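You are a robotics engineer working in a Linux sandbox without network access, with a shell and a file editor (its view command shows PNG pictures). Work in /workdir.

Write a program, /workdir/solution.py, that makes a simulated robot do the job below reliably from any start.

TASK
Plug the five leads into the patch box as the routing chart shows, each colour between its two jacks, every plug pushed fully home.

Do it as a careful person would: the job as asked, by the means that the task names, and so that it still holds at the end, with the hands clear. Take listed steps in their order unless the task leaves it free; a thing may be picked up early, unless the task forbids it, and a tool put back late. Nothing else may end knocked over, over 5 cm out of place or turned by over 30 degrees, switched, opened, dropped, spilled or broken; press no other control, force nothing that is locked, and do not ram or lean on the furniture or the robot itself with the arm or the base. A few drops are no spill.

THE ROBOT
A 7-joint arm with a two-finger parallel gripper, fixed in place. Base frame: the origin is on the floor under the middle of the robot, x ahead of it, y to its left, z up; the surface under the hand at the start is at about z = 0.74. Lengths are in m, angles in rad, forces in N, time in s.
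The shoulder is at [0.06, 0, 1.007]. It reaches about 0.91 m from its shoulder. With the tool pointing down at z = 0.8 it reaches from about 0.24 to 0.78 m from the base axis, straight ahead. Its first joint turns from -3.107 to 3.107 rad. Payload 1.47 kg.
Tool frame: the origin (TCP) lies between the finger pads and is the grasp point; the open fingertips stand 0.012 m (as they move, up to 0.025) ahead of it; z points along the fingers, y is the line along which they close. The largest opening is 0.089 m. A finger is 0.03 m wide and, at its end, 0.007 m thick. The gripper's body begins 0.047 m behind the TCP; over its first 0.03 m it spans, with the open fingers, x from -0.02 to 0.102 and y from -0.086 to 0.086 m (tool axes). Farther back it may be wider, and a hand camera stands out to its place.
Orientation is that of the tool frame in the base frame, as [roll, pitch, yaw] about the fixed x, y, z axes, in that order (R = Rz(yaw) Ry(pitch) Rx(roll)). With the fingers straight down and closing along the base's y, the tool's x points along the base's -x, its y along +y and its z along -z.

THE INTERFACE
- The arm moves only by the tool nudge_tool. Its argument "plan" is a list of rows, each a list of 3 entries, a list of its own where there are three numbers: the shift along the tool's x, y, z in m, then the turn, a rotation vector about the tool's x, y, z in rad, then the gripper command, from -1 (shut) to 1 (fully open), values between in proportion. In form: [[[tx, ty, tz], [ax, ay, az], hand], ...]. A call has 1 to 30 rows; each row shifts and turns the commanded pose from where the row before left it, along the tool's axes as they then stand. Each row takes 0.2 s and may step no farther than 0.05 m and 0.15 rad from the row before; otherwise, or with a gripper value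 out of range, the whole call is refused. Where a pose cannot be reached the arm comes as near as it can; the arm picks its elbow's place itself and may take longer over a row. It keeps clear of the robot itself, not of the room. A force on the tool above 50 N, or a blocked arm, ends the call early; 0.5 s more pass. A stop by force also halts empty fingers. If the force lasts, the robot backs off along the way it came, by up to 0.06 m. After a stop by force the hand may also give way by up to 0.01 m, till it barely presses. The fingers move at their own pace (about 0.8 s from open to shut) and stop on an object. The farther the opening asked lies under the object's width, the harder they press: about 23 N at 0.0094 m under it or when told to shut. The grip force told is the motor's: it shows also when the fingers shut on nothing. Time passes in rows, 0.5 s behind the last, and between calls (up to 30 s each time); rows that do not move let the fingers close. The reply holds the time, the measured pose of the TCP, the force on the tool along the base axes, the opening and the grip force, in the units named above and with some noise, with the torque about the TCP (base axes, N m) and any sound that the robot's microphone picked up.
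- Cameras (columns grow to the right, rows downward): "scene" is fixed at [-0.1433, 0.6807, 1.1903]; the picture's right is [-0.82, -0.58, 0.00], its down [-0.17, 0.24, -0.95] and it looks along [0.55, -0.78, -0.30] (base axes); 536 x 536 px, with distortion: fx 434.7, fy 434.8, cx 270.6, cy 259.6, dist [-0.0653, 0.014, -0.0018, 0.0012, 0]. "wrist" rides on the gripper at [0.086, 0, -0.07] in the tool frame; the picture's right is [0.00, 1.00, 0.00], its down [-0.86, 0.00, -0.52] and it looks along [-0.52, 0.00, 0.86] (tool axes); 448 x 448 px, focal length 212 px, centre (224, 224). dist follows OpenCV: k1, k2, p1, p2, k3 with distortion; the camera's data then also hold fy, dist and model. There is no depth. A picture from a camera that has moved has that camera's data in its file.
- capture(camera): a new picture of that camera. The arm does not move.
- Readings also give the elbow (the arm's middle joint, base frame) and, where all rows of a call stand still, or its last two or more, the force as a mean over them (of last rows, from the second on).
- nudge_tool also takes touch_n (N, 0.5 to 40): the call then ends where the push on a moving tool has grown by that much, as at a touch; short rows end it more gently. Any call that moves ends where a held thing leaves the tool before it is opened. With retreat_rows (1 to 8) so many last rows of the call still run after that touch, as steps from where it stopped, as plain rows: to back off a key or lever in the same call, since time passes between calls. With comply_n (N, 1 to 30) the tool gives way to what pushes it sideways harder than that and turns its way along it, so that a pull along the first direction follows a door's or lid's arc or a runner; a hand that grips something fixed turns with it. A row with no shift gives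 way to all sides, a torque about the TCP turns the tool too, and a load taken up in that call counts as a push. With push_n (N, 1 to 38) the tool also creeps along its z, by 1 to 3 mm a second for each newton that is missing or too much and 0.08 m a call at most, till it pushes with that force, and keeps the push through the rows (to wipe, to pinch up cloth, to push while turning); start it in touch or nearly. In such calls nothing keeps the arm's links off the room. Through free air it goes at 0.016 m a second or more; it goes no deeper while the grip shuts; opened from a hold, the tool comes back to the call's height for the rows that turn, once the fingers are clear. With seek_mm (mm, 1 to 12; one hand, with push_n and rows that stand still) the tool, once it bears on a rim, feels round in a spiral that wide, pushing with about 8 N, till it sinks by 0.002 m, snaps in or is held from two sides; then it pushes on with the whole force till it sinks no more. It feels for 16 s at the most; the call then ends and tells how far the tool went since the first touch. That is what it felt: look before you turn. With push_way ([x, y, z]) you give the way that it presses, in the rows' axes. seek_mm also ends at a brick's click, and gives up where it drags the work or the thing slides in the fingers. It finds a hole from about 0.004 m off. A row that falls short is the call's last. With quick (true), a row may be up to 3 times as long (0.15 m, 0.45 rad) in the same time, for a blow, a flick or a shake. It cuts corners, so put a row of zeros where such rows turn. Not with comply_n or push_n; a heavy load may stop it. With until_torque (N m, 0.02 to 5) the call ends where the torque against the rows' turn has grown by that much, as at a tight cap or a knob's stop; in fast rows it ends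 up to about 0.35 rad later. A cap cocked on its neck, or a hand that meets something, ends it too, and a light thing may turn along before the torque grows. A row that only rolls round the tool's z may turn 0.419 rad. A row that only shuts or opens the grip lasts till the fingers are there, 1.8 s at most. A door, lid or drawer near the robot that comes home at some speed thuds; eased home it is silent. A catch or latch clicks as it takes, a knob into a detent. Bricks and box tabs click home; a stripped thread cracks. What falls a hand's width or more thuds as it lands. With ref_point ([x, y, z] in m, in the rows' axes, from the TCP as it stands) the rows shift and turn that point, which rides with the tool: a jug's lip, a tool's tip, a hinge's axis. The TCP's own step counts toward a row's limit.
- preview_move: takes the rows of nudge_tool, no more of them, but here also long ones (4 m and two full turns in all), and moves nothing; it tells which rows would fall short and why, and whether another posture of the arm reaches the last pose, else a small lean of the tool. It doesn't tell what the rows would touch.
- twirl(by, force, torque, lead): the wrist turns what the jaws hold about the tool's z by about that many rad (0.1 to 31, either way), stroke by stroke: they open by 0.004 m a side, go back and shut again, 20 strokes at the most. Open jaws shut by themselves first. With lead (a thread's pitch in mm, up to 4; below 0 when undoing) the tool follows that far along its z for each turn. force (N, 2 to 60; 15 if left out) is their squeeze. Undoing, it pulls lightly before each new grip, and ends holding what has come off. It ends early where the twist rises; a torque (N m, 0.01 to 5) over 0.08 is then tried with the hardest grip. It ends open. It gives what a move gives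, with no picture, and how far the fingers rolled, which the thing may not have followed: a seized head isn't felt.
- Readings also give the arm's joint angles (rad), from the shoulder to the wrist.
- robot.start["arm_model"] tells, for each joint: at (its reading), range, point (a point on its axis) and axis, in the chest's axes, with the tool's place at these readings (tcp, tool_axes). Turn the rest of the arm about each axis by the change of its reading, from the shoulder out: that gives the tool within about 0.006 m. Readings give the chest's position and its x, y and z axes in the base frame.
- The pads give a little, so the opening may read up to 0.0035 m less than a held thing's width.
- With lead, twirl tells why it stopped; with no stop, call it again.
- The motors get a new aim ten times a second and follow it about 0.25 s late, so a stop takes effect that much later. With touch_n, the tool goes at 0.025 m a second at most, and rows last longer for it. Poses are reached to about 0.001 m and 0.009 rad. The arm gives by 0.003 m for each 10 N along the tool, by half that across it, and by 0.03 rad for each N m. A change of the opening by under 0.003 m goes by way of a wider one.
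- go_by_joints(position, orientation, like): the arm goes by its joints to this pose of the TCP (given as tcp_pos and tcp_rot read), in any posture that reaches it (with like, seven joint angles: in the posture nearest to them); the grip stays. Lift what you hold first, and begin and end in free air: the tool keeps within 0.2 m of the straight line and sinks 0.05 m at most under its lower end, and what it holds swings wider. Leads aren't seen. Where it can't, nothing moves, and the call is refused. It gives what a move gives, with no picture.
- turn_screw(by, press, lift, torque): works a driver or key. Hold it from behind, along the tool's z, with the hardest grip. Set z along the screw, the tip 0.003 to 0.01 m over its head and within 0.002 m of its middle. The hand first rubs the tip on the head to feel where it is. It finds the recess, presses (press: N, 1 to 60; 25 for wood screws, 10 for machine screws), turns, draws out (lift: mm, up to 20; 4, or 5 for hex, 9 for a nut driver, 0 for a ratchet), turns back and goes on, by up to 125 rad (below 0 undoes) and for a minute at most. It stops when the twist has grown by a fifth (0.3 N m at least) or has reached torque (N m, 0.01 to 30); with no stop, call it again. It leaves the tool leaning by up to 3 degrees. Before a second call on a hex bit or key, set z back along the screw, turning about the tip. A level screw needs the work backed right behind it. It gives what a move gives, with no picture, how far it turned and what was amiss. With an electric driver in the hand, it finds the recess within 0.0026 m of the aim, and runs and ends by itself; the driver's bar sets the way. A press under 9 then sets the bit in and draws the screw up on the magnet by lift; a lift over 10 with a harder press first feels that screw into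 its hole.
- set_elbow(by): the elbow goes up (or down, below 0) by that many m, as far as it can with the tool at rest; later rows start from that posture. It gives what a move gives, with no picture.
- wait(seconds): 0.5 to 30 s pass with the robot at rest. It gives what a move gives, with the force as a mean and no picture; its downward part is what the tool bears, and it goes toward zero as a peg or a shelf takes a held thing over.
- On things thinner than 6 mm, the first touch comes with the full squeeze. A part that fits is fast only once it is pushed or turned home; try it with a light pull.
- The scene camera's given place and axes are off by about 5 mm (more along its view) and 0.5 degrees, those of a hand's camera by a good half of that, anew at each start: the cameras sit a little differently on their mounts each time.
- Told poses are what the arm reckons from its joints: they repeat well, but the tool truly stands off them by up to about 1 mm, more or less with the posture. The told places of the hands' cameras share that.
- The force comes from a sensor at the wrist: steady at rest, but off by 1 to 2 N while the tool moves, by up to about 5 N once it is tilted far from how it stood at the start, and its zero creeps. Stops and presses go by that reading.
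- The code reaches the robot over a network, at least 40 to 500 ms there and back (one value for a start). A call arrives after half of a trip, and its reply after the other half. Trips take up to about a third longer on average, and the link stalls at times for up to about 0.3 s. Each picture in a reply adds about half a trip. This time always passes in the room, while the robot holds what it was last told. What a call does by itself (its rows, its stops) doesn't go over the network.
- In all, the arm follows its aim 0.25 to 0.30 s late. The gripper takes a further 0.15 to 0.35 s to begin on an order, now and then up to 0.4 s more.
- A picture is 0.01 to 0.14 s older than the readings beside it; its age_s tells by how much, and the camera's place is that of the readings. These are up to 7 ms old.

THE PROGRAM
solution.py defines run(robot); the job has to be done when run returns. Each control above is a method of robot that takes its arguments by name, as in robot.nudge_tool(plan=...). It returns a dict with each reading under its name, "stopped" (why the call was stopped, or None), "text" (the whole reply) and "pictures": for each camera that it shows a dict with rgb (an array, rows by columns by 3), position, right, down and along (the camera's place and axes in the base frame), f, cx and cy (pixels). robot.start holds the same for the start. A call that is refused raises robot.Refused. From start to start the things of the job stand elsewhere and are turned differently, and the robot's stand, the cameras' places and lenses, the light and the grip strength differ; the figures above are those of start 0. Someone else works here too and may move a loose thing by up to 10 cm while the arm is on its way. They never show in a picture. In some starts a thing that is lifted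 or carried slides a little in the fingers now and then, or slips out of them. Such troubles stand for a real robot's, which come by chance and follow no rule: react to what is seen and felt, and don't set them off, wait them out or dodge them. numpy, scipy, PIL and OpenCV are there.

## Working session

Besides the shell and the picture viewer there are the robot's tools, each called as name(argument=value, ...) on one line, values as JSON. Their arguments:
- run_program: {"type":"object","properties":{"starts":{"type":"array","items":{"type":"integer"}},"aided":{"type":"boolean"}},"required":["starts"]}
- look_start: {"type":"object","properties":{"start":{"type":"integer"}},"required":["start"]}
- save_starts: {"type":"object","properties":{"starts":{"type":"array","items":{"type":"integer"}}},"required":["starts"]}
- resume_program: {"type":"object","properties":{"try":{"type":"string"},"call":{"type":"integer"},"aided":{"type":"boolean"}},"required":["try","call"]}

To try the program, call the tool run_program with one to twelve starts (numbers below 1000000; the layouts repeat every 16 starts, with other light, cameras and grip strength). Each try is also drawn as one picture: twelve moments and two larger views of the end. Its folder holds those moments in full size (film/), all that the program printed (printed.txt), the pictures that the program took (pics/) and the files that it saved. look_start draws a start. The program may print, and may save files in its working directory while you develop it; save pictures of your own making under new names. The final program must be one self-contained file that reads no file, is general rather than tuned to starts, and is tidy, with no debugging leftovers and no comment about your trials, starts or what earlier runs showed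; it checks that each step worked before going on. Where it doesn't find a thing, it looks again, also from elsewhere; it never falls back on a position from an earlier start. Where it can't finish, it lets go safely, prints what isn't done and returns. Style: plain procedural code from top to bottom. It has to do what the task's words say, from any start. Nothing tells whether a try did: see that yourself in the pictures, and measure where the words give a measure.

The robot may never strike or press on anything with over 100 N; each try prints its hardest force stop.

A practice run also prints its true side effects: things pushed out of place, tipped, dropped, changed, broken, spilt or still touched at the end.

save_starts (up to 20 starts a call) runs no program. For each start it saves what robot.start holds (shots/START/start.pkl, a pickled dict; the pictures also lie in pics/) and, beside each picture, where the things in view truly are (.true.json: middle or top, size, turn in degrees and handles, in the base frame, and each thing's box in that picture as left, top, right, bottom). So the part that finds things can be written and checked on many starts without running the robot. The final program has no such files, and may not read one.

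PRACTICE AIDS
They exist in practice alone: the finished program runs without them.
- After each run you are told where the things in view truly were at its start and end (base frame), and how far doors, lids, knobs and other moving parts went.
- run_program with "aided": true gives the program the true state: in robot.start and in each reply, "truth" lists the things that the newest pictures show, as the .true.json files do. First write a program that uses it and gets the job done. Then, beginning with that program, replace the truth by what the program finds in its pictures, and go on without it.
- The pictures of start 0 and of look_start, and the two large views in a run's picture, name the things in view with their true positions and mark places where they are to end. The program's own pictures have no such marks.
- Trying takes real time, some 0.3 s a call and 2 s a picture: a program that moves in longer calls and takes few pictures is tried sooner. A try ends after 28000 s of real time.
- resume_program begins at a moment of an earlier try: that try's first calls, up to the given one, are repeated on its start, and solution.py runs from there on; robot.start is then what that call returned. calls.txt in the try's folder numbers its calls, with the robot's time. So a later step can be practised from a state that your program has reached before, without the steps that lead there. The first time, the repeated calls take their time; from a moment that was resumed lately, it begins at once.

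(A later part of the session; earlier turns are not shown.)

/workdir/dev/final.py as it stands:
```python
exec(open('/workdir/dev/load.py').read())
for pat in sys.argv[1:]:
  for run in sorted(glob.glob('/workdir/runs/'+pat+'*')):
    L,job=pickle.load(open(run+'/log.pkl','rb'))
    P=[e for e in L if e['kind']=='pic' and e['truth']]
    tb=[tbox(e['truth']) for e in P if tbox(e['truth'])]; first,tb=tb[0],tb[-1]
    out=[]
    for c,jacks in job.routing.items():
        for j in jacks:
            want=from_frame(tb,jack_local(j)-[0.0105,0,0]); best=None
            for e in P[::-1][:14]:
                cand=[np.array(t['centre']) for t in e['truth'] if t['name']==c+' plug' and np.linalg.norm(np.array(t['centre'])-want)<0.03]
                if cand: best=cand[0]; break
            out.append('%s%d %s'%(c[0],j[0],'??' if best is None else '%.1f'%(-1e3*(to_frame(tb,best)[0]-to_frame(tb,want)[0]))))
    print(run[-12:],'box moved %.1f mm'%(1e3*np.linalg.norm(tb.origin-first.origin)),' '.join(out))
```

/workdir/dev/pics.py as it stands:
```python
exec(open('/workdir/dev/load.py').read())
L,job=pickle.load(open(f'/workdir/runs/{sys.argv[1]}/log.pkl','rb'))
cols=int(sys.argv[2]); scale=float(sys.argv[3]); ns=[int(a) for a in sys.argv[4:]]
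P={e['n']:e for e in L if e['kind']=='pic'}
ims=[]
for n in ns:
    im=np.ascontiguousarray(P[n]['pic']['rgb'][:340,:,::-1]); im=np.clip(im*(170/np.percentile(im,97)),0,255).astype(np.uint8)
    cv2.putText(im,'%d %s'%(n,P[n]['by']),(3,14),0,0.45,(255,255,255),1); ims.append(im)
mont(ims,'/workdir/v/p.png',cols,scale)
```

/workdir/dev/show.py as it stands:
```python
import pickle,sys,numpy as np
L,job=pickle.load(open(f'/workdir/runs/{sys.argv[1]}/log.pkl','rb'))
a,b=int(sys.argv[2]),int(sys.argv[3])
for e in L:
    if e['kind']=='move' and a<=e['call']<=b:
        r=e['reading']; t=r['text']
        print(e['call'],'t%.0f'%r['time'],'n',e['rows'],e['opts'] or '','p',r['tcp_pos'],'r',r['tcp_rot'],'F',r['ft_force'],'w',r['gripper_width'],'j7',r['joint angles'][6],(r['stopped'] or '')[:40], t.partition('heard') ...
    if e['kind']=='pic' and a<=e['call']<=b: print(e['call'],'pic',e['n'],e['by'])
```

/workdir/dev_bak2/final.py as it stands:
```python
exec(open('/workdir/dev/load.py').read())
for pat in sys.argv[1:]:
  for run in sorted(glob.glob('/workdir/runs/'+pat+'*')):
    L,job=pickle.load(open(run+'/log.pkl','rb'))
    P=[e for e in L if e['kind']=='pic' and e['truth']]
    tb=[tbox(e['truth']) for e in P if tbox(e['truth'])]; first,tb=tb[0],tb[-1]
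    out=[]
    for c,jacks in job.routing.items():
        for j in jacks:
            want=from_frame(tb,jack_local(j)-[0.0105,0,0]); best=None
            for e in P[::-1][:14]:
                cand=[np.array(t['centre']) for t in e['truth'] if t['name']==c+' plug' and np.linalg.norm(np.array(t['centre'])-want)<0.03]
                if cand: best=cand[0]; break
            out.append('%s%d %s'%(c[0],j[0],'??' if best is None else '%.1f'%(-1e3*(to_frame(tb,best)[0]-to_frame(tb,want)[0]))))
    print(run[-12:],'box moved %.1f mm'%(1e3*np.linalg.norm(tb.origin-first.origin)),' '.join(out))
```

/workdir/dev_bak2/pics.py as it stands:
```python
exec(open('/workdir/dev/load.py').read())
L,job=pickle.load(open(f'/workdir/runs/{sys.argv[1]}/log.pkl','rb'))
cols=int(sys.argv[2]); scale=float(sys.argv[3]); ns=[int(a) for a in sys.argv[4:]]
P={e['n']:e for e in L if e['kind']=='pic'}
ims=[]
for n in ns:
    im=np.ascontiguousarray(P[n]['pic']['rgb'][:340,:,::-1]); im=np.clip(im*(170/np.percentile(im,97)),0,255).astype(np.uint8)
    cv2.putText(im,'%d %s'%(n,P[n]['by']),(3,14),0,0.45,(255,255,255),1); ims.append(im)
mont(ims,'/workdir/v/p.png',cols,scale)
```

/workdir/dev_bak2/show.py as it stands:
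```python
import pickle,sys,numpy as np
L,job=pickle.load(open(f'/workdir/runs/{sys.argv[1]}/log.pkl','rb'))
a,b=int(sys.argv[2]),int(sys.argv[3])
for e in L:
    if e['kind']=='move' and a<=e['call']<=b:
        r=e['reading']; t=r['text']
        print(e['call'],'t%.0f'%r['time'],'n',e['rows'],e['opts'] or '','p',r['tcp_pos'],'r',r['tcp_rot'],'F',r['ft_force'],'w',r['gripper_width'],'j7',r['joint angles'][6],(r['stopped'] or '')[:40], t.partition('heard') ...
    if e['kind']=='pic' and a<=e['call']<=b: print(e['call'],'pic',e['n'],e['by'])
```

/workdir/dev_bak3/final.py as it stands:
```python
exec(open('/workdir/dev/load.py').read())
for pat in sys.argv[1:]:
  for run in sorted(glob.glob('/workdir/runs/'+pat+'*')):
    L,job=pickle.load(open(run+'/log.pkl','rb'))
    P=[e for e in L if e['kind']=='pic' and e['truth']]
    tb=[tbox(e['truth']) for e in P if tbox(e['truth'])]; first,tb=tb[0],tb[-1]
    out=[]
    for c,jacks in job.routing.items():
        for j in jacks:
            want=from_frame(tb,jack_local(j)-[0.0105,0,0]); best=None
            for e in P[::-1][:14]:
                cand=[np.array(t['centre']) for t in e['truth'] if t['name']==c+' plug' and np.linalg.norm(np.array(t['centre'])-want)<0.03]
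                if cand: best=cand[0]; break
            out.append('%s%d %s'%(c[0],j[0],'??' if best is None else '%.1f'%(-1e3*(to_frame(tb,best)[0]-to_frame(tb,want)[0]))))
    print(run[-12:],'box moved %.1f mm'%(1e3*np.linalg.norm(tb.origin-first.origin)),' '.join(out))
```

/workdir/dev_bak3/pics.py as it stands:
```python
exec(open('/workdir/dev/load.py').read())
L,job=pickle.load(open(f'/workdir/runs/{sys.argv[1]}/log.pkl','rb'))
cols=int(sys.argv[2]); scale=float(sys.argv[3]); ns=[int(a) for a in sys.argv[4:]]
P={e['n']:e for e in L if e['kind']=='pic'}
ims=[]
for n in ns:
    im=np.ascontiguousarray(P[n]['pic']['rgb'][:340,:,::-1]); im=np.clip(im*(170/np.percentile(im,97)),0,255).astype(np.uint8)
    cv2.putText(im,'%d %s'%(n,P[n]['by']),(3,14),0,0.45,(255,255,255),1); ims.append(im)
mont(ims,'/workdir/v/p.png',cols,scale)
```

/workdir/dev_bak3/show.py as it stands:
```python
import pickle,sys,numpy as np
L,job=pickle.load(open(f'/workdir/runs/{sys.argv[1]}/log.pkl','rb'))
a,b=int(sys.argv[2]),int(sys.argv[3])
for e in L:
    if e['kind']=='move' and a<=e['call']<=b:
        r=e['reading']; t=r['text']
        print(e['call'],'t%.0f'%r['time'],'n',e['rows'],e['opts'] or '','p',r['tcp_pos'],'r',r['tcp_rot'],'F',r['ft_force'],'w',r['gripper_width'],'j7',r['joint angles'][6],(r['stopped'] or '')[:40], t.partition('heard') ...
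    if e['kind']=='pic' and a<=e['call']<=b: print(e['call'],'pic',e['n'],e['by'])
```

run_program(starts=[368,371,376,379,381,382], aided=true)

```text
start 368: the program ran to its end; ended at 1171 s after 518 calls; force stops 0; side effects: none; picture: runs/035_start368/film.png
truly, at the start (base frame, m): blue lead middle [0.479, -0.317, 0.742]; blue plug middle [0.47, -0.171, 0.746], turned -6.0 degrees; blue plug middle [0.509, -0.179, 0.746], turned 174.0 degrees; orange lead middle [0.301, -0.177, 0.743]; orange plug middle [0.278, -0.046, 0.746], turned -158.0 degrees; orange plug middle [0.316, -0.033, 0.746], turned -148.0 degrees; green lead middle [0.586, -0.329, 0.745]; green plug middle [0.588, -0.188, 0.746], turned 177.0 degrees; green plug middle [0.633, -0.197, 0.746], turned 155.0 degrees; red lead middle [0.334, -0.296, 0.742]; red plug middle [0.322, -0.153, 0.747], turned -10.0 degrees; red plug middle [0.361, -0.155, 0.746], turned -157.0 degrees; yellow lead middle [0.41, -0.334, 0.742]; yellow plug middle [0.392, -0.191, 0.746], turned -169.0 degrees; yellow plug middle [0.432, -0.192, 0.746], turned -136.0 degrees; patch box middle [0.499, 0.074, 0.792], turned -93.0 degrees
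truly, at the end (base frame, m): blue lead middle [0.322, 0.136, 0.785]; blue plug middle [0.391, 0.128, 0.766], turned 162.0 degrees; blue plug middle [0.476, 0.219, 0.818], turned -93.0 degrees; orange lead middle [0.324, 0.248, 0.765]; orange plug middle [0.396, 0.224, 0.766], turned -92.0 degrees; orange plug middle [0.473, 0.172, 0.818], turned -101.0 degrees; green lead middle [0.316, 0.066, 0.806]; green plug middle [0.385, 0.032, 0.766], turned 86.0 degrees; green plug middle [0.471, 0.124, 0.818], turned 87.0 degrees; red lead middle [0.316, 0.095, 0.782]; red plug middle [0.393, 0.176, 0.766], turned -95.0 degrees; red plug middle [0.468, 0.076, 0.818], turned -96.0 degrees; yellow lead middle [0.293, -0.052, 0.778]; yellow plug middle [0.383, -0.016, 0.766], turned -94.0 degrees; yellow plug middle [0.46, -0.068, 0.818], turned -93.0 degrees; patch box middle [0.499, 0.074, 0.792], turned -93.0 degrees
All five leads are plugged in.

start 371: the program ran to its end; ended at 1787 s after 755 calls; force stops 0; side effects: none; picture: runs/035_start371/film.png
truly, at the start (base frame, m): blue lead middle [0.503, -0.25, 0.742]; blue plug middle [0.474, -0.109, 0.746], turned -5.0 degrees; blue plug middle [0.514, -0.107, 0.746], turned -3.0 degrees; orange lead middle [0.236, -0.296, 0.742]; orange plug middle [0.235, -0.152, 0.746], turned 174.0 degrees; orange plug middle [0.275, -0.158, 0.746], turned -25.0 degrees; green lead middle [0.64, -0.279, 0.742]; green plug middle [0.589, -0.145, 0.746], turned 6.0 degrees; green plug middle [0.628, -0.136, 0.746], turned -158.0 degrees; red lead middle [0.25, -0.184, 0.747]; red plug middle [0.265, -0.047, 0.746], turned 179.0 degrees; red plug middle [0.308, -0.053, 0.746], turned 154.0 degrees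; yellow lead middle [0.394, -0.248, 0.742]; yellow plug middle [0.393, -0.105, 0.746], turned 178.0 degrees; yellow plug middle [0.433, -0.11, 0.746], turned -152.0 degrees; patch box middle [0.473, 0.145, 0.792], turned -97.0 degrees
truly, at the end (base frame, m): blue lead middle [0.352, 0.308, 0.776]; blue plug middle [0.369, 0.206, 0.766], turned -96.0 degrees; blue plug middle [0.461, 0.292, 0.818], turned -98.0 degrees; orange lead middle [0.326, 0.235, 0.766]; orange plug middle [0.455, 0.244, 0.818], turned 111.0 degrees; orange plug middle [0.381, 0.302, 0.766], turned -101.0 degrees; green lead middle [0.306, 0.163, 0.823]; green plug middle [0.357, 0.111, 0.766], turned -102.0 degrees; green plug middle [0.449, 0.197, 0.818], turned -98.0 degrees; red lead middle [0.306, 0.253, 0.769]; red plug middle [0.375, 0.254, 0.766], turned 79.0 degrees; red plug middle [0.443, 0.149, 0.818], turned -98.0 degrees; yellow lead middle [0.327, 0.063, 0.788]; yellow plug middle [0.351, 0.064, 0.766], turned -99.0 degrees; yellow plug middle [0.425, 0.006, 0.818], turned 83.0 degrees; patch box middle [0.473, 0.145, 0.792], turned -97.0 degrees
All five leads are plugged in.

start 376: the program ran to its end; ended at 1667 s after 826 calls; force stops 0; side effects: none; picture: runs/035_start376/film.png
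truly, at the start (base frame, m): blue lead middle [0.496, -0.472, 0.742]; blue plug middle [0.472, -0.33, 0.746], turned -7.0 degrees; blue plug middle [0.512, -0.329, 0.746], turned -4.0 degrees; orange lead middle [0.221, -0.48, 0.742]; orange plug middle [0.216, -0.337, 0.746], turned 179.0 degrees; orange plug middle [0.255, -0.341, 0.746], turned -151.0 degrees; green lead middle [0.621, -0.435, 0.742]; green plug middle [0.643, -0.293, 0.746], turned -24.0 degrees; green plug middle [0.682, -0.305, 0.746], turned 172.0 degrees; red lead middle [0.34, -0.498, 0.742]; red plug middle [0.317, -0.356, 0.746], turned -5.0 degrees; red plug middle [0.357, -0.358, 0.746], turned -174.0 degrees; yellow lead middle [0.418, -0.463, 0.742]; yellow plug middle [0.398, -0.321, 0.746], turned -175.0 degrees; yellow plug middle [0.438, -0.321, 0.746], turned -80.0 degrees
truly, at the end (base frame, m): blue lead middle [0.309, 0.032, 0.78]; blue plug middle [0.35, 0.029, 0.766], turned 100.0 degrees; blue plug middle [0.462, 0.085, 0.818], turned -113.0 degrees; orange lead middle [0.3, 0.068, 0.777]; orange plug middle [0.388, 0.117, 0.766], turned 89.0 degrees; orange plug middle [0.443, 0.041, 0.818], turned -123.0 degrees; green lead middle [0.269, 0.057, 0.781]; green plug middle [0.304, -0.056, 0.766], turned -49.0 degrees; green plug middle [0.424, -0.003, 0.818], turned 62.0 degrees; red lead middle [0.271, 0.023, 0.769]; red plug middle [0.369, 0.073, 0.766], turned -172.0 degrees; red plug middle [0.405, -0.047, 0.818], turned 70.0 degrees; yellow lead middle [0.23, -0.147, 0.767]; yellow plug middle [0.294, -0.104, 0.766], turned -115.0 degrees; yellow plug middle [0.348, -0.179, 0.818], turned -114.0 degrees; patch box middle [0.434, -0.059, 0.792], turned -113.0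 degrees
Not done: the green plug is not home in lower jack 5

start 379: the program ran to its end; ended at 1372 s after 528 calls; force stops 0; side effects: none; picture: runs/035_start379/film.png
truly, at the start (base frame, m): blue lead middle [0.594, -0.309, 0.743]; blue plug middle [0.556, -0.179, 0.746], turned -180.0 degrees; blue plug middle [0.616, -0.156, 0.747], turned 20.0 degrees; orange lead middle [0.349, -0.33, 0.742]; orange plug middle [0.327, -0.188, 0.746], turned -167.0 degrees; orange plug middle [0.367, -0.188, 0.746], turned -134.0 degrees; green lead middle [0.631, -0.22, 0.743]; green plug middle [0.688, -0.086, 0.746], turned 146.0 degrees; green plug middle [0.722, -0.11, 0.746], turned 152.0 degrees; red lead middle [0.279, -0.177, 0.734]; red plug middle [0.33, -0.044, 0.746], turned 149.0 degrees; red plug middle [0.364, -0.064, 0.746], turned 149.0 degrees; yellow lead middle [0.462, -0.271, 0.742]; yellow plug middle [0.425, -0.132, 0.746], turned -168.0 degrees; yellow plug middle [0.465, -0.128, 0.746], turned -138.0 degrees
truly, at the end (base frame, m): blue lead middle [0.359, 0.171, 0.775]; blue plug middle [0.424, 0.165, 0.766], turned -92.0 degrees; blue plug middle [0.507, 0.259, 0.818], turned -91.0 degrees; orange lead middle [0.343, 0.205, 0.765]; orange plug middle [0.427, 0.261, 0.766], turned -98.0 degrees; orange plug middle [0.506, 0.211, 0.818], turned -93.0 degrees; green lead middle [0.336, 0.139, 0.767]; green plug middle [0.504, 0.163, 0.818], turned -92.0 degrees; green plug middle [0.422, 0.069, 0.766], turned -96.0 degrees; red lead middle [0.364, 0.205, 0.774]; red plug middle [0.426, 0.213, 0.766], turned 89.0 degrees; red plug middle [0.503, 0.115, 0.818], turned -93.0 degrees; yellow lead middle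 [0.332, -0.012, 0.779]; yellow plug middle [0.421, 0.021, 0.766], turned -92.0 degrees; yellow plug middle [0.5, -0.028, 0.818], turned -91.0 degrees; patch box middle [0.534, 0.115, 0.792], turned -91.0 degrees
All five leads are plugged in.

start 381: the program ran to its end; ended at 1032 s after 404 calls; force stops 0; side effects: none; picture: runs/035_start381/film.png
truly, at the start (base frame, m): blue lead middle [0.491, -0.403, 0.742]; blue plug middle [0.471, -0.261, 0.746], turned -8.0 degrees; blue plug middle [0.511, -0.261, 0.746], turned -6.0 degrees; orange lead middle [0.292, -0.431, 0.744]; orange plug middle [0.222, -0.304, 0.746], turned -157.0 degrees; orange plug middle [0.258, -0.294, 0.746], turned -164.0 degrees; green lead middle [0.736, -0.388, 0.742]; green plug middle [0.648, -0.275, 0.746], turned 23.0 degrees; green plug middle [0.683, -0.255, 0.746], turned -141.0 degrees; red lead middle [0.301, -0.37, 0.747]; red plug middle [0.309, -0.232, 0.746], turned 178.0 degrees; red plug middle [0.345, -0.234, 0.746], turned 161.0 degrees; yellow lead middle [0.418, -0.413, 0.742]; yellow plug middle [0.398, -0.271, 0.746], turned -175.0 degrees; yellow plug middle [0.438, -0.271, 0.746], turned -80.0 degrees
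truly, at the end (base frame, m): blue lead middle [0.269, 0.076, 0.779]; blue plug middle [0.405, 0.176, 0.818], turned 90.0 degrees; blue plug middle [0.325, 0.08, 0.766], turned 91.0 degrees; orange lead middle [0.248, 0.185, 0.773]; orange plug middle [0.405, 0.128, 0.818], turned 91.0 degrees; orange plug middle [0.325, 0.176, 0.766], turned 91.0 degrees; green lead middle [0.297, -0.023, 0.784]; green plug middle [0.325, -0.016, 0.766], turned 91.0 degrees; green plug middle [0.405, 0.08, 0.818], turned 90.0 degrees; red lead middle [0.255, 0.039, 0.77]; red plug middle [0.325, 0.128, 0.766], turned 92.0 degrees; red plug middle [0.405, 0.032, 0.818], turned 170.0 degrees; yellow lead middle [0.236, -0.106, 0.775]; yellow plug middle [0.325, -0.064, 0.766], turned 93.0 degrees; yellow plug middle [0.405, -0.112, 0.818], turned -90.0 degrees; patch box middle [0.436, 0.032, 0.792], turned -90.0 degrees
All five leads are plugged in.

start 382: the program ran to its end; ended at 2161 s after 963 calls; force stops 0; side effects: none; picture: runs/035_start382/film.png
truly, at the start (base frame, m): blue lead middle [0.592, -0.281, 0.743]; blue plug middle [0.57, -0.139, 0.746], turned -177.0 degrees; blue plug middle [0.611, -0.139, 0.746], turned -173.0 degrees; orange lead middle [0.335, -0.256, 0.742]; orange plug middle [0.345, -0.113, 0.746], turned 173.0 degrees; orange plug middle [0.384, -0.122, 0.746], turned -157.0 degrees; green lead middle [0.647, -0.276, 0.744]; green plug middle [0.661, -0.134, 0.746], turned 173.0 degrees; green plug middle [0.698, -0.142, 0.746], turned 164.0 degrees; red lead middle [0.444, -0.263, 0.742]; red plug middle [0.424, -0.121, 0.746], turned -6.0 degrees; red plug middle [0.464, -0.121, 0.746], turned -144.0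 degrees; yellow lead middle [0.518, -0.263, 0.742]; yellow plug middle [0.498, -0.121, 0.746], turned -175.0 degrees; yellow plug middle [0.538, -0.121, 0.746], turned -80.0 degrees
truly, at the end (base frame, m): blue lead middle [0.327, 0.27, 0.804]; blue plug middle [0.419, 0.209, 0.766], turned 96.0 degrees; blue plug middle [0.49, 0.312, 0.818], turned 95.0 degrees; orange lead middle [0.368, 0.224, 0.765]; orange plug middle [0.494, 0.264, 0.818], turned 95.0 degrees; orange plug middle [0.411, 0.305, 0.766], turned -87.0 degrees; green lead middle [0.391, 0.145, 0.778]; green plug middle [0.499, 0.216, 0.818], turned -85.0 degrees; green plug middle [0.427, 0.113, 0.766], turned -85.0 degrees; red lead middle [0.354, 0.161, 0.776]; red plug middle [0.415, 0.257, 0.766], turned -89.0 degrees; red plug middle [0.503, 0.168, 0.818], turned -85.0 degrees; yellow lead middle [0.368, 0.037, 0.781]; yellow plug middle [0.432, 0.066, 0.766], turned 95.0 degrees; yellow plug middle [0.516, 0.024, 0.818], turned -84.0 degrees; patch box middle [0.534, 0.171, 0.792], turned -85.0 degrees
All five leads are plugged in.
```

```bash
cd /workdir && python3 dev/brief.py 035 q | grep -v "SHORT" | cut -c1-200; python3 dev/final.py 035
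```

```text
== 035_start368 end 1159s c514 p120 seeks 3 All five leads are plugged in.
409s c170 p37 orange,(1,1) take0.96 box6+4 h1/1 push1 11.0
      c192 p43 FAKEJAM short=0.0110
      c193 p43 NOSNAP jack=(1, 1) seat11.0 seat10.5 seat11.0 seat11.5 seat11.0 seat11.5
      c221 p53 UNPLUG jack=(1, 1)
      c225 p53 REPUSH gap=0.0110 push1 11.1 p2(3.2 s0 11N) p2(0.1 s1 11N) p2(-1.0 s1 17N) seat-0.5
830s c348 p75 green,(1,2) take0.97 box4+8 h-1/0 push1 11.1
      c368 p81 FAKEJAM short=0.0111
      c369 p81 NOSNAP jack=(1, 2) seat10.0 seat10.0 seat10.5 seat9.5 seat9.5 seat10.0
      c397 p91 UNPLUG jack=(1, 2)
      c401 p91 REPUSH gap=0.0095 push1 10.6
      c402 p91 FAKEJAM short=0.0106
      c403 p91 NOSNAP jack=(1, 2) seat10.5 seat9.5 seat11.0
      c412 p94 UNPLUG jack=(1, 2) spot[-0.04,0.27] r0.082
      c416 p94 PUTDOWN pose=[0.375, 0.35, 0.7464, 1.4199, 0.0]
      c424 p94 FAILED step=green
998s c424 p94 green,(1,2)
      c431 p96 CLEAR shares=((red, 0.0000), (orange, 0.0000), (blue, 0.0000)) take0.95 box3+8 h-0/1 push1 10.5 p2(1.0 s0 9N) p2(-1.6 s1 15N) p2(-1.8 s1 19N) seat-2.0
== 035_start371 end 1776s c752 p180 seeks 4 All five leads are plugged in.
48s c28 p9 red,(0,1) take0.94 spot[-0.15,0.28] r0.086 box10+0 h1/1 push1 12.1
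      c58 p15 FAKEJAM short=0.0121
      c59 p15 NOSNAP jack=(0, 1) seat11.5 seat11.5 seat11.5 seat11.0 seat11.0 seat11.0
      c84 p25 UNPLUG jack=(0, 1)
      c88 p25 REPUSH gap=0.0110 push1 11.4 p2(2.0 s0 9N) p2(-0.5 s1 12N) p2(-0.8 s1 17N) seat-0.5
223s c98 p26 orange,(0,0) take0.90 spot[-0.09,-0.05] r0.090 box8+1 h2/1 push1 11.7
      c127 p32 FAKEJAM short=0.0117
      c128 p32 NOSNAP jack=(0, 0) seat12.0 seat11.5 seat12.0 seat11.5 seat11.5 seat11.5
      c155 p42 UNPLUG jack=(0, 0)
      c159 p42 REPUSH gap=0.0115 push1 11.6 p2(3.6 s0 11N) p2(-0.4 s1 11N) p2(-0.6 s1 15N) p2(-0.8 s1 17N) seat0.0
467s c200 p50 blue,(0,2) take0.80 spot[-0.03,-0.26] r0.043 box8+2 h1/1 push1 11.3
      c230 p56 FAKEJAM short=0.0113
      c231 p56 NOSNAP jack=(0, 2) seat11.5 seat11.5 seat11.5 seat11.5 seat11.0 seat11.5
      c258 p66 UNPLUG jack=(0, 2)
      c262 p66 REPUSH gap=0.0110 push1 10.8
      c263 p66 FAKEJAM short=0.0108
      c264 p66 NOSNAP jack=(0, 2) seat11.5 seat11.0 seat12.5
      c273 p69 UNPLUG jack=(0, 2) spot[-0.05,0.24] r0.067 TW
      c277 p69 PUTDOWN pose=[0.36, 0.405, 0.7467, 1.3256, 0.0]
      c285 p69 FAILED step=blue
684s c285 p69 blue,(0,2)
      c294 p71 CLEAR shares=((orange, 0.0000)) take0.80 spot[-0.11,0.26] r0.058 TW box8+1 HAND2/-4 push1 15.2 p2(5.2 s0 13N) p2(2.8 s0 14N) p2(0.6 s0 14N) p2(-1.5 s0 13N) p2(-3.4 s1 14N) p2(-3.5 s1 18
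811s c334 p78 blue,(1,0) take0.85 box5+4 h2/1 push1 11.7
      c357 p84 FAKEJAM short=0.0117
      c358 p84 NOSNAP jack=(1, 0) seat11.5 seat11.5 seat12.0 seat12.0 seat11.5 seat12.5
      c385 p94 UNPLUG jack=(1, 0)
      c389 p94 REPUSH gap=0.0115 push1 10.8 p2(2.1 s0 9N) p2(-0.7 s1 11N) p2(-1.0 s1 16N) seat-1.0
942s c399 p95 red,(1,3) take0.95 box8+5 h0/0 push1 12.4
      c422 p101 FAKEJAM short=0.0124
      c423 p101 NOSNAP jack=(1, 3) seat12.0 seat12.0 seat12.0
      c454 p109 UNPLUG jack=(1, 3)
      c458 p109 REPUSH gap=0.0110 push1 16.2 seek -1.3 p2(-1.4 s1 9N) p2(-2.1 s1 17N) seat0.0
1323s c547 p124 yellow,(1,6) take0.91 box4+3 h-1/1 push1 14.4
      c570 p130 FAKEJAM short=0.0144
      c571 p130 NOSNAP jack=(1, 6) seat15.0 seat15.0 seat15.5 seat16.0 seat16.0 seat16.5
      c595 p140 UNPLUG jack=(1, 6)
      c601 p140 REPUSH gap=0.0160 push1 17.3 seek -1.8 p2(-2.0 s1 9N) p2(-2.4 s1 16N) p2(-3.0 s1 18N) seat-1.0
1464s c612 p141 green,(1,2) take0.94 box4+9 h-1/-0 push1 17.4 seek 7.2
      c636 p147 FAKEJAM short=0.0072
      c637 p147 NOSNAP jack=(1, 2) seat5.5 seat5.5 seat6.0 seat5.5 seat5.5 seat6.0
      c663 p157 UNPLUG jack=(1, 2)
      c667 p157 REPUSH gap=0.0055 push1 10.5
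      c668 p157 FAKEJAM short=0.0105
      c669 p157 NOSNAP jack=(1, 2) seat10.5 seat10.5 seat11.0
      c678 p160 UNPLUG jack=(1, 2) spot[0.11,-0.31] r0.107
      c682 p160 PUTDOWN pose=[0.445, -0.165, 0.7467, -1.0965, 0.0]
      c690 p160 FAILED step=green
1652s c690 p160 green,(1,2)
      c697 p162 CLEAR shares=((red, 0.0000), (orange, 0.0000), (yellow, 0.0000), (blue, 0.0000)) take0.93 box4+8 h-0/0 push1 12.1 p2(4.7 s0 14N) p2(3.2 s0 15N) p2(1.6 s0 14N) p2(0.1 s1 14N) p2(-0.3 s1
1730s c724 p168 inspect,(9,9) seatNONE seat0.5 seat-0.5 seat2.0 seat0.5 seat-0.5 seat-0.5 seat-1.0 seat-1.0 seat-3.0 seat-0.5
== 035_start376 end 1664s c824 p233 seeks 6 Not done: the green plug is not home in lower jack 5
36s c24 p9 orange,(0,0) take0.89 spot[-0.01,0.33] r0.120 box9+0 h-1/-1 push1 29.0 seek 5.1
      c55 p15 FAKEJAM short=0.0051
      c56 p15 NOSNAP jack=(0, 0) seat3.5 seat4.0 seat4.0 seat4.0 seat4.0 seat4.5
      c81 p25 UNPLUG jack=(0, 0)
      c86 p25 REPUSH gap=0.0040 push1 11.2 p2(1.8 s0 9N) p2(-0.8 s1 15N) p2(-1.0 s1 18N) seat-1.5
210s c96 p26 red,(0,1) take0.93 spot[-0.13,0.38] r0.094 box9+1 h-1/0 push1 10.9
      c127 p32 FAKEJAM short=0.0109
      c128 p32 NOSNAP jack=(0, 1) seat10.0 seat10.0 seat10.5 seat10.5 seat10.0 seat10.5
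      c154 p42 UNPLUG jack=(0, 1)
      c158 p42 REPUSH gap=0.0100 push1 10.3 p2(1.5 s0 9N) p2(-1.5 s1 12N) p2(-1.7 s1 19N) seat-1.5
388s c168 p43 blue,(0,2) take0.88 spot[0.01,-0.27] r0.070 box8+2 h-0/0 push1 10.3
      c197 p49 FAKEJAM short=0.0103
      c198 p49 NOSNAP jack=(0, 2) seat10.0 seat10.0 seat10.5 seat10.0 seat9.5 seat11.0
      c224 p59 UNPLUG jack=(0, 2)
      c228 p59 REPUSH gap=0.0095 push1 26.4 seek 8.5 p2(1.4 s0 11N) p2(-2.0 s1 11N) p2(-2.5 s1 18N) seat-2.0
703s c303 p74 blue,(1,0) take0.86 box2+5 h-1/-0 push1 11.9
      c328 p80 FAKEJAM short=0.0119
      c329 p80 NOSNAP jack=(1, 0) seat12.0 seat11.0 seat12.0 seat9.5 seat10.0 seat10.0
      c355 p90 UNPLUG jack=(1, 0)
      c359 p90 REPUSH gap=0.0095 push1 8.0 p2(-0.4 s0 8N) p2(-3.4 s1 13N) p2(-3.5 s1 18N) seat-3.0
954s c410 p98 green,(0,4) take0.96 spot[-0.09,0.27] r0.118 box3+5 h0/2 push1 25.2 seek 6.2
      c441 p104 FAKEJAM short=0.0062
      c442 p104 NOSNAP jack=(0, 4) seat7.5 seat7.5 seat8.0 seat7.0 seat7.5
      c469 p114 UNPLUG jack=(0, 4)
1112s c483 p117 yellow,(1,6) take0.88
      c497 p121 ASIDE side=-1.0000 box3+3 h-1/-1 push1 18.8 seek 8.3 p2(2.8 s0 16N) p2(1.3 s1 17N) seat1.0
1194s c517 p124 green,(1,2) take0.93 box2+8 h0/0 push1 11.1
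      c538 p130 FAKEJAM short=0.0111
      c539 p130 NOSNAP jack=(1, 2) seat10.0 seat9.5 seat10.5 seat9.5 seat9.0 seat9.5
      c566 p140 UNPLUG jack=(1, 2)
      c570 p140 REPUSH gap=0.0090 push1 9.0 p2(0.6 s0 9N) p2(-3.1 s1 11N) p2(-3.3 s1 19N) seat-2.5
1329s c580 p141 inspect,(9,9) seat-2.0 seat-3.0 seat-1.0 seat-1.5 seat-2.0 seat-2.0 seat-1.5 seat7.0 seat7.5 seat7.5 seat7.0 seat7.0
      c623 p159 UNPLUG jack=(0, 4)
1416s c641 p164 inspect,(9,9) seat-0.5 seat-2.0 seat-0.5 seat-0.5 seat-1.0 seat-1.0 seat-0.5 seat8.0 seat8.0 seat8.5 seat7.0 seat6.5
      c684 p182 UNPLUG jack=(0, 4)
1499s c702 p187 inspect,(9,9) seat-1.5 seat-2.5 seat-1.5 seat-0.5 seat-1.5 seat-2.0 seat-0.5 seat7.5 seat7.5 seat8.0 seat6.5 seat6.5
      c744 p205 UNPLUG jack=(0, 4)
1580s c762 p210 inspect,(9,9) seat-1.5 seat-2.0 seat-1.5 seat-1.0 seat-1.5 seat-1.5 seat-1.0 seat7.5 seat8.0 seat8.0 seat6.0 seat7.0
      c806 p228 UNPLUG jack=(0, 4)
== 035_start379 end 1361s c525 p127 seeks 7 All five leads are plugged in.
474s c180 p37 red,(1,3) EFFORT1 take0.96 box8+4 h0/-0 push1 16.7 seek -0.7 p2(-0.8 s1 7N) p2(-2.6 s1 16N) p2(-2.8 s1 17N) seat-0.5
666s c258 p57 yellow,(0,5) take0.95 spot[-0.05,-0.3] r0.048 box4+6 HAND2/5 push1 28.8 seek 17.7
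      c289 p63 FAKEJAM short=0.0177
      c290 p63 NOSNAP jack=(0, 5) seat19.0 seat19.0 seat19.5 seat19.5 seat19.5 seat20.0
      c315 p73 UNPLUG jack=(0, 5)
      c319 p73 REPUSH gap=0.0195 push1 10.8 p2(5.0 s0 14N) p2(2.0 s0 13N) p2(0.6 s0 13N) p2(-1.2 s1 14N) p2(-2.0 s1 18N) seat-0.5
841s c331 p74 green,(0,4) EFFORT1 EFFORT1 EFFORT2 EFFORT2 seatNONE seatNONE
      c358 p86 FAILED step=green
898s c358 p86 green,(0,4)
      c362 p87 CABLE colour=green GRIP a0.0 w3.2 spot[-0.07,0.27] r0.095 spot[0.04,-0.27] r0.053
      c379 p89 PUTDOWN pose=[0.465, -0.15, 0.7464, -1.1416, 0.0]
      c384 p89 FAILED step=green
1004s c384 p89 green,(0,4) EFFORT1 EFFORT1 EFFORT2 take0.96 spot[-0.06,0.26] r0.093 box4+6 h-0/1 push1 11.3 p2(2.2 s0 9N) p2(-0.7 s1 13N) p2(-1.2 s1 17N) seat-1.5
== 035_start381 end 1021s c401 p90 seeks 4 All five leads are plugged in.
41s c24 p9 orange,(0,0) take0.96 spot[0.06,0.34] r0.121
== 035_start382 end 2150s c959 p228 seeks 5 All five leads are plugged in.
38s c28 p9 orange,(0,0) take0.92 spot[-0.09,-0.15] r0.080 box9+0 h0/2 push1 11.3
      c56 p15 FAKEJAM short=0.0113
      c57 p15 NOSNAP jack=(0, 0) seat11.5 seat11.5 seat11.5 seat11.5 seat12.0 seat11.5
      c86 p25 UNPLUG jack=(0, 0)
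      c90 p25 REPUSH gap=0.0115 push1 10.8
      c91 p25 FAKEJAM short=0.0108
      c92 p25 NOSNAP jack=(0, 0) seat11.0 seat11.0 seat11.5
      c101 p28 UNPLUG jack=(0, 0) spot[-0.1,-0.05] r0.061
      c105 p28 PUTDOWN pose=[0.34, 0.105, 0.7468, -1.6244, 0.0]
      c113 p28 FAILED step=orange
233s c113 p28 orange,(0,0)
      c119 p30 CLEAR shares=() take0.94 spot[-0.12,-0.17] r0.047 box9+0 h-1/0 push1 27.3 seek 6.0 p2(3.6 s0 12N) p2(1.2 s0 12N) p2(-1.4 s1 13N) p2(-1.6 s1 17N) seat-1.5
450s c192 p43 orange,(1,1) take0.94 box7+2 h-2/-0 push1 11.7
      c214 p49 FAKEJAM short=0.0117
      c215 p49 NOSNAP jack=(1, 1) seat11.0 seat11.0 seat11.0 seat11.5 seat11.5 seat11.5
      c241 p59 UNPLUG jack=(1, 1)
      c245 p59 REPUSH gap=0.0115 push1 10.3
      c246 p59 FAKEJAM short=0.0103
      c247 p59 NOSNAP jack=(1, 1) seat11.0 seat11.0 seat11.0
      c256 p62 UNPLUG jack=(1, 1) spot[-0.09,-0.05] r0.070
      c260 p62 PUTDOWN pose=[0.345, 0.1, 0.7468, -1.5989, 0.0]
      c268 p62 FAILED step=orange
609s c268 p62 orange,(1,1)
      c275 p64 CLEAR shares=() take0.96 box8+2 h-1/0 push1 16.2 seek 3.8 p2(2.9 s0 13N) p2(-0.0 s1 12N) p2(-0.7 s1 17N) seat-1.0
681s c302 p70 blue,(0,2) take0.86 spot[-0.09,-0.16] r0.079 box8+2 h-2/0 push1 12.4
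      c331 p76 FAKEJAM short=0.0124
      c332 p76 NOSNAP jack=(0, 2) seat11.5 seat11.0 seat11.5 seat10.5 seat11.0 seat11.0
      c358 p86 UNPLUG jack=(0, 2)
      c362 p86 REPUSH gap=0.0105 push1 8.0
      c363 p86 FAKEJAM short=0.0080
      c364 p86 NOSNAP jack=(0, 2) seat11.0 seat11.5 seat11.5
      c373 p89 UNPLUG jack=(0, 2) spot[-0.06,-0.26] r0.061
      c377 p89 PUTDOWN pose=[0.4, -0.105, 0.7468, -1.4383, 0.0]
      c386 p89 FAILED step=blue
882s c386 p89 blue,(0,2)
      c391 p91 CLEAR shares=((orange, 0.0000)) take0.90 spot[-0.12,-0.15] r0.055 box8+2 HAND-1/4 push1 10.4 p2(1.5 s0 9N) p2(-2.0 s1 12N) p2(-2.1 s1 17N) seat-1.0
988s c426 p97 red,(1,3) take0.95 box7+4 h0/1 push1 9.8
      c449 p103 FAKEJAM short=0.0098
      c450 p103 NOSNAP jack=(1, 3) seat10.5 seat10.5 seat10.5 seat11.0 seat11.0 seat10.5
      c477 p113 UNPLUG jack=(1, 3)
      c482 p113 REPUSH gap=0.0105 push1 16.0 seek 1.3 p2(1.2 s0 10N) p2(-1.7 s1 13N) p2(-1.9 s1 17N) seat-1.0
1125s c493 p114 blue,(1,0) EFFORT1 take0.84 box2+5 h-0/-0 push1 11.0
      c525 p122 FAKEJAM short=0.0110
      c526 p122 NOSNAP jack=(1, 0) seat10.5 seat10.5 seat10.5 seat10.5 seat10.0 seat11.0
      c554 p132 UNPLUG jack=(1, 0)
      c558 p132 REPUSH gap=0.0100 push1 10.6
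      c559 p132 FAKEJAM short=0.0106
      c560 p132 NOSNAP jack=(1, 0) seat11.5 seat11.5 seat11.5
      c569 p135 UNPLUG jack=(1, 0) spot[-0.06,0.25] r0.075
      c573 p135 PUTDOWN pose=[0.35, 0.405, 0.7468, 1.6164, 0.0]
      c582 p135 FAILED step=blue
1318s c582 p135 blue,(1,0)
      c590 p137 CLEAR shares=((red, 0.0000), (orange, 0.0000)) take0.74 box2+4 HAND0/-19 spot[-0.09,-0.15] r0.080
      c601 p141 PUTDOWN pose=[0.355, 0.005, 0.7468, -1.5918, 0.0]
      c609 p141 FAILED step=blue
1379s c609 p141 blue,(1,0) take0.88 box2+5 h0/1 push1 10.9
      c632 p147 FAKEJAM short=0.0109
      c633 p147 NOSNAP jack=(1, 0) seat10.5 seat10.5 seat11.0 seat11.0 seat10.5 seat11.0
      c659 p157 UNPLUG jack=(1, 0)
      c664 p157 REPUSH gap=0.0105 push1 15.2 p2(2.2 s0 9N) p2(-1.4 s1 11N) p2(-1.7 s1 18N) seat-0.5
1606s c714 p165 green,(0,4) take0.94 spot[0.07,-0.32] r0.070 box4+6 h-2/1 push1 11.5
      c741 p171 FAKEJAM short=0.0115
      c742 p171 NOSNAP jack=(0, 4) seat11.0 seat10.5 seat11.0 seat10.0 seat10.5 seat10.5
      c768 p181 UNPLUG jack=(0, 4)
      c772 p181 REPUSH gap=0.0100 push1 10.2
      c773 p181 FAKEJAM short=0.0102
      c774 p181 NOSNAP jack=(0, 4) seat11.0 seat11.0 seat10.5
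      c783 p184 UNPLUG jack=(0, 4) spot[-0.07,0.26] r0.062
      c787 p184 PUTDOWN pose=[0.34, 0.415, 0.7468, 1.6599, 0.0]
      c797 p184 FAILED step=green
1811s c797 p184 green,(0,4)
      c801 p186 CLEAR shares=((red, 0.0001), (orange, 0.0000), (blue, 0.0000)) take0.93 spot[0.09,-0.28] r0.078 box4+6 HAND0/-5 push1 25.4 seek 2.7 p2(2.6 s0 13N) p2(0.9 s0 14N) p2(-1.5 s1 13N) p2(-2.
2002s c871 p200 yellow,(1,6) take0.91 box2+4 h-1/1 push1 10.6
      c893 p206 FAKEJAM short=0.0106
      c894 p206 NOSNAP jack=(1, 6) seat10.0 seat11.0 seat10.5 seat10.0 seat10.5 seat10.0
      c919 p216 UNPLUG jack=(1, 6)
      c923 p216 REPUSH gap=0.0100 push1 9.9 p2(1.7 s0 8N) p2(-1.7 s1 13N) p2(-1.9 s1 19N) seat-1.0
035_start368 box moved 0.0 mm r0 0.7 r1 0.6 o0 0.2 o1 0.6 y0 0.6 y1 1.0 g0 1.1 g1 0.1 b0 0.2 b1 0.1
035_start371 box moved 0.0 mm r0 0.1 r1 -0.2 o0 -0.1 o1 -0.6 y0 0.7 y1 0.2 g0 0.5 g1 -0.3 b0 0.2 b1 -0.7
035_start376 box moved 0.0 mm r0 0.9 r1 0.9 o0 0.6 o1 0.3 y0 0.8 y1 1.8 g0 10.3 g1 0.6 b0 1.2 b1 -0.0
035_start379 box moved 0.0 mm r0 -0.8 r1 0.5 o0 -1.0 o1 -0.8 y0 0.8 y1 1.0 g0 0.7 g1 0.3 b0 0.4 b1 -1.0
035_start381 box moved 0.0 mm r0 0.5 r1 0.5 o0 0.5 o1 0.5 y0 0.5 y1 0.5 g0 0.5 g1 0.5 b0 0.5 b1 0.5
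035_start382 box moved 0.0 mm r0 0.6 r1 0.6 o0 0.4 o1 1.2 y0 0.3 y1 0.2 g0 1.1 g1 0.4 b0 0.8 b1 1.0
```

```bash
cd /workdir && python3 dev/show.py 035_start376 462 478 | cut -c1-220; grep -n "c46[0-9] \|c47[0-9] " runs/035_start376/out.txt | cut -c1-250; python3 dev/show.py 035_start376 620 632 | cut -c1-220; python3 dev/pics.py 035_start376 3 1.2 104 105 113 114 115 159
```

```text
462 t1092 n 10  p [0.2995, -0.0549, 0.866] r [-3.138, 0.001, 2.742] F [0.5, 0.0, -0.7] w 0.0888 j7 2.913  
463 pic 112 look_at_jack
464 t1094 n 5  p [0.2718, -0.0434, 0.886] r [-3.14, 0.0, 3.136] F [0.3, -0.4, -0.8] w 0.0888 j7 2.592  
465 pic 113 look_at_jack
466 t1096 n 8  p [0.3059, -0.0578, 0.8866] r [3.14, -0.002, 2.538] F [0.7, 0.0, -0.7] w 0.0888 j7 3.06  
467 t1097 n 4  p [0.3057, -0.0578, 0.8866] r [3.14, 0.0, 2.539] F [0.5, 0.0, -0.5] w 0.0888 j7 3.06  
468 t1098 n 4  p [0.3057, -0.0577, 0.8866] r [3.14, 0.0, 2.539] F [0.4, 0.0, -0.6] w 0.0888 j7 3.06  
469 pic 114 look_at_jack
470 t1100 n 30  p [0.3057, -0.0577, 0.8866] r [3.14, 0.0, 2.539] F [0.5, 0.0, -0.7] w 0.0224 j7 3.06  
471 t1100 n 30  p [0.3057, -0.0577, 0.8866] r [3.14, 0.0, 2.539] F [0.6, 0.2, -0.7] w 0.0224 j7 3.06  
472 t1102 n 30  p [0.3057, -0.0578, 0.8866] r [3.14, 0.0, 2.539] F [0.5, 0.0, -0.8] w 0.0224 j7 3.06  
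473 t1102 n 1  p [0.3057, -0.0578, 0.8866] r [3.14, 0.0, 2.539] F [0.6, 0.0, -0.6] w 0.0224 j7 3.06  
474 t1103 n 3  p [0.3057, -0.0577, 0.8866] r [3.14, 0.0, 2.539] F [0.5, 0.0, -0.9] w 0.0224 j7 3.06  
475 t1104 n 4  p [0.3057, -0.0577, 0.8866] r [3.14, 0.0, 2.539] F [0.5, 0.1, -0.8] w 0.0224 j7 3.06  
476 t1106 n 4  p [0.2994, -0.0551, 0.8656] r [3.142, -0.002, 2.737] F [0.2, 0.6, -1.1] w 0.0224 j7 2.85  
477 pic 115 look_at_jack
478 t1108 n 5  p [0.272, -0.0429, 0.8855] r [-3.137, 0.002, 3.138] F [0.5, 0.7, -0.9] w 0.0224 j7 2.552  
172: 1092s c463 p112 seated jack=(0, 4) gap=0.0070
173: 1094s c465 p113 seated jack=(0, 4) gap=0.0075
174: 1094s c466 p113 SHORT pos=(0.3059, -0.0578, 0.8866) why=: row 6 (row 6: the arm would meet the robot's body; short by 0.008 m and 0.122 rad) joints allow a turn about the tool's z of: [0
175: 1096s c467 p113 SHORT pos=(0.3057, -0.0578, 0.8866) why=: row 2 (row 2: the arm would meet the robot's body; short by 0.006 m and 0.087 rad) joints allow a turn about the tool's z of: [0
176: 1097s c468 p113 SHORT pos=(0.3057, -0.0577, 0.8866) why=: row 2 (row 2: the arm would meet the robot's body; short by 0.006 m and 0.087 rad) joints allow a turn about the tool's z of: [0
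177: 1098s c469 p114 seated jack=(0, 4) gap=0.0070
178: 1098s c469 p114 UNPLUG jack=(0, 4)
179: 1098s c470 p114 SHORT pos=(0.3057, -0.0577, 0.8866) why=: row 1 (row 1: the arm would meet the robot's body; short by 0.005 m and 0.0 rad) joints allow a turn about the tool's z of: [0.0
180: 1100s c471 p114 SHORT pos=(0.3057, -0.0577, 0.8866) why=: row 1 (row 1: the arm would meet the robot's body; short by 0.006 m and 0.0 rad) joints allow a turn about the tool's z of: [0.0
181: 1100s c472 p114 SHORT pos=(0.3057, -0.0578, 0.8866) why=: row 1 (row 1: the arm would meet the robot's body; short by 0.006 m and 0.0 rad) joints allow a turn about the tool's z of: [0.0
182: 1102s c472 p114 grip above=0.1009 width=0.0224
183: 1102s c474 p114 SHORT pos=(0.3057, -0.0577, 0.8866) why=: row 1 (row 1: the arm would meet the robot's body; short by 0.007 m and 0.0 rad) joints allow a turn about the tool's z of: [0.0
184: 1103s c475 p114 SHORT pos=(0.3057, -0.0577, 0.8866) why=: row 1 (row 1: the arm would meet the robot's body; short by 0.015 m and 0.0 rad) joints allow a turn about the tool's z of: [0.0
185: 1106s c477 p115 seated jack=(0, 4) gap=0.0070
186: 1108s c479 p116 seated jack=(0, 4) gap=0.0070
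620 t1397 n 8  p [0.3066, -0.0583, 0.8848] r [3.142, -0.002, 2.534] F [0.2, 0.5, -1.2] w 0.0884 j7 3.063  
621 t1398 n 4  p [0.3065, -0.0582, 0.8849] r [3.142, 0.0, 2.536] F [0.4, 0.5, -0.8] w 0.0884 j7 3.061  
622 t1399 n 4  p [0.3065, -0.0582, 0.8849] r [3.142, 0.0, 2.536] F [0.3, 0.5, -0.9] w 0.0884 j7 3.061  
623 pic 159 look_at_jack
624 t1401 n 30  p [0.3063, -0.0584, 0.886] r [3.142, -0.002, 2.536] F [0.7, 0.5, -1.1] w 0.022 j7 3.063  
625 t1402 n 30  p [0.3063, -0.0584, 0.886] r [3.142, -0.002, 2.536] F [0.5, 0.3, -1.3] w 0.022 j7 3.063  
626 t1403 n 30  p [0.3063, -0.0584, 0.886] r [3.142, -0.002, 2.536] F [0.5, 0.4, -1.3] w 0.022 j7 3.063  
627 t1404 n 1  p [0.3063, -0.0584, 0.886] r [3.142, -0.002, 2.536] F [0.4, 0.4, -1.3] w 0.022 j7 3.063  
628 t1404 n 3  p [0.3063, -0.0584, 0.886] r [3.142, -0.002, 2.536] F [0.4, 0.2, -1.3] w 0.022 j7 3.063  
629 t1405 n 3  p [0.3063, -0.0584, 0.886] r [3.142, -0.002, 2.536] F [0.6, 0.3, -1.3] w 0.022 j7 3.063  
630 t1407 n 4  p [0.2983, -0.0546, 0.866] r [3.136, 0.002, 2.74] F [0.3, 0.3, -1.3] w 0.022 j7 2.843  
631 pic 160 look_at_jack
632 t1409 n 5  p [0.271, -0.0431, 0.8856] r [3.141, 0.009, 3.136] F [0.9, 0.4, -1.4] w 0.022 j7 2.545  
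```

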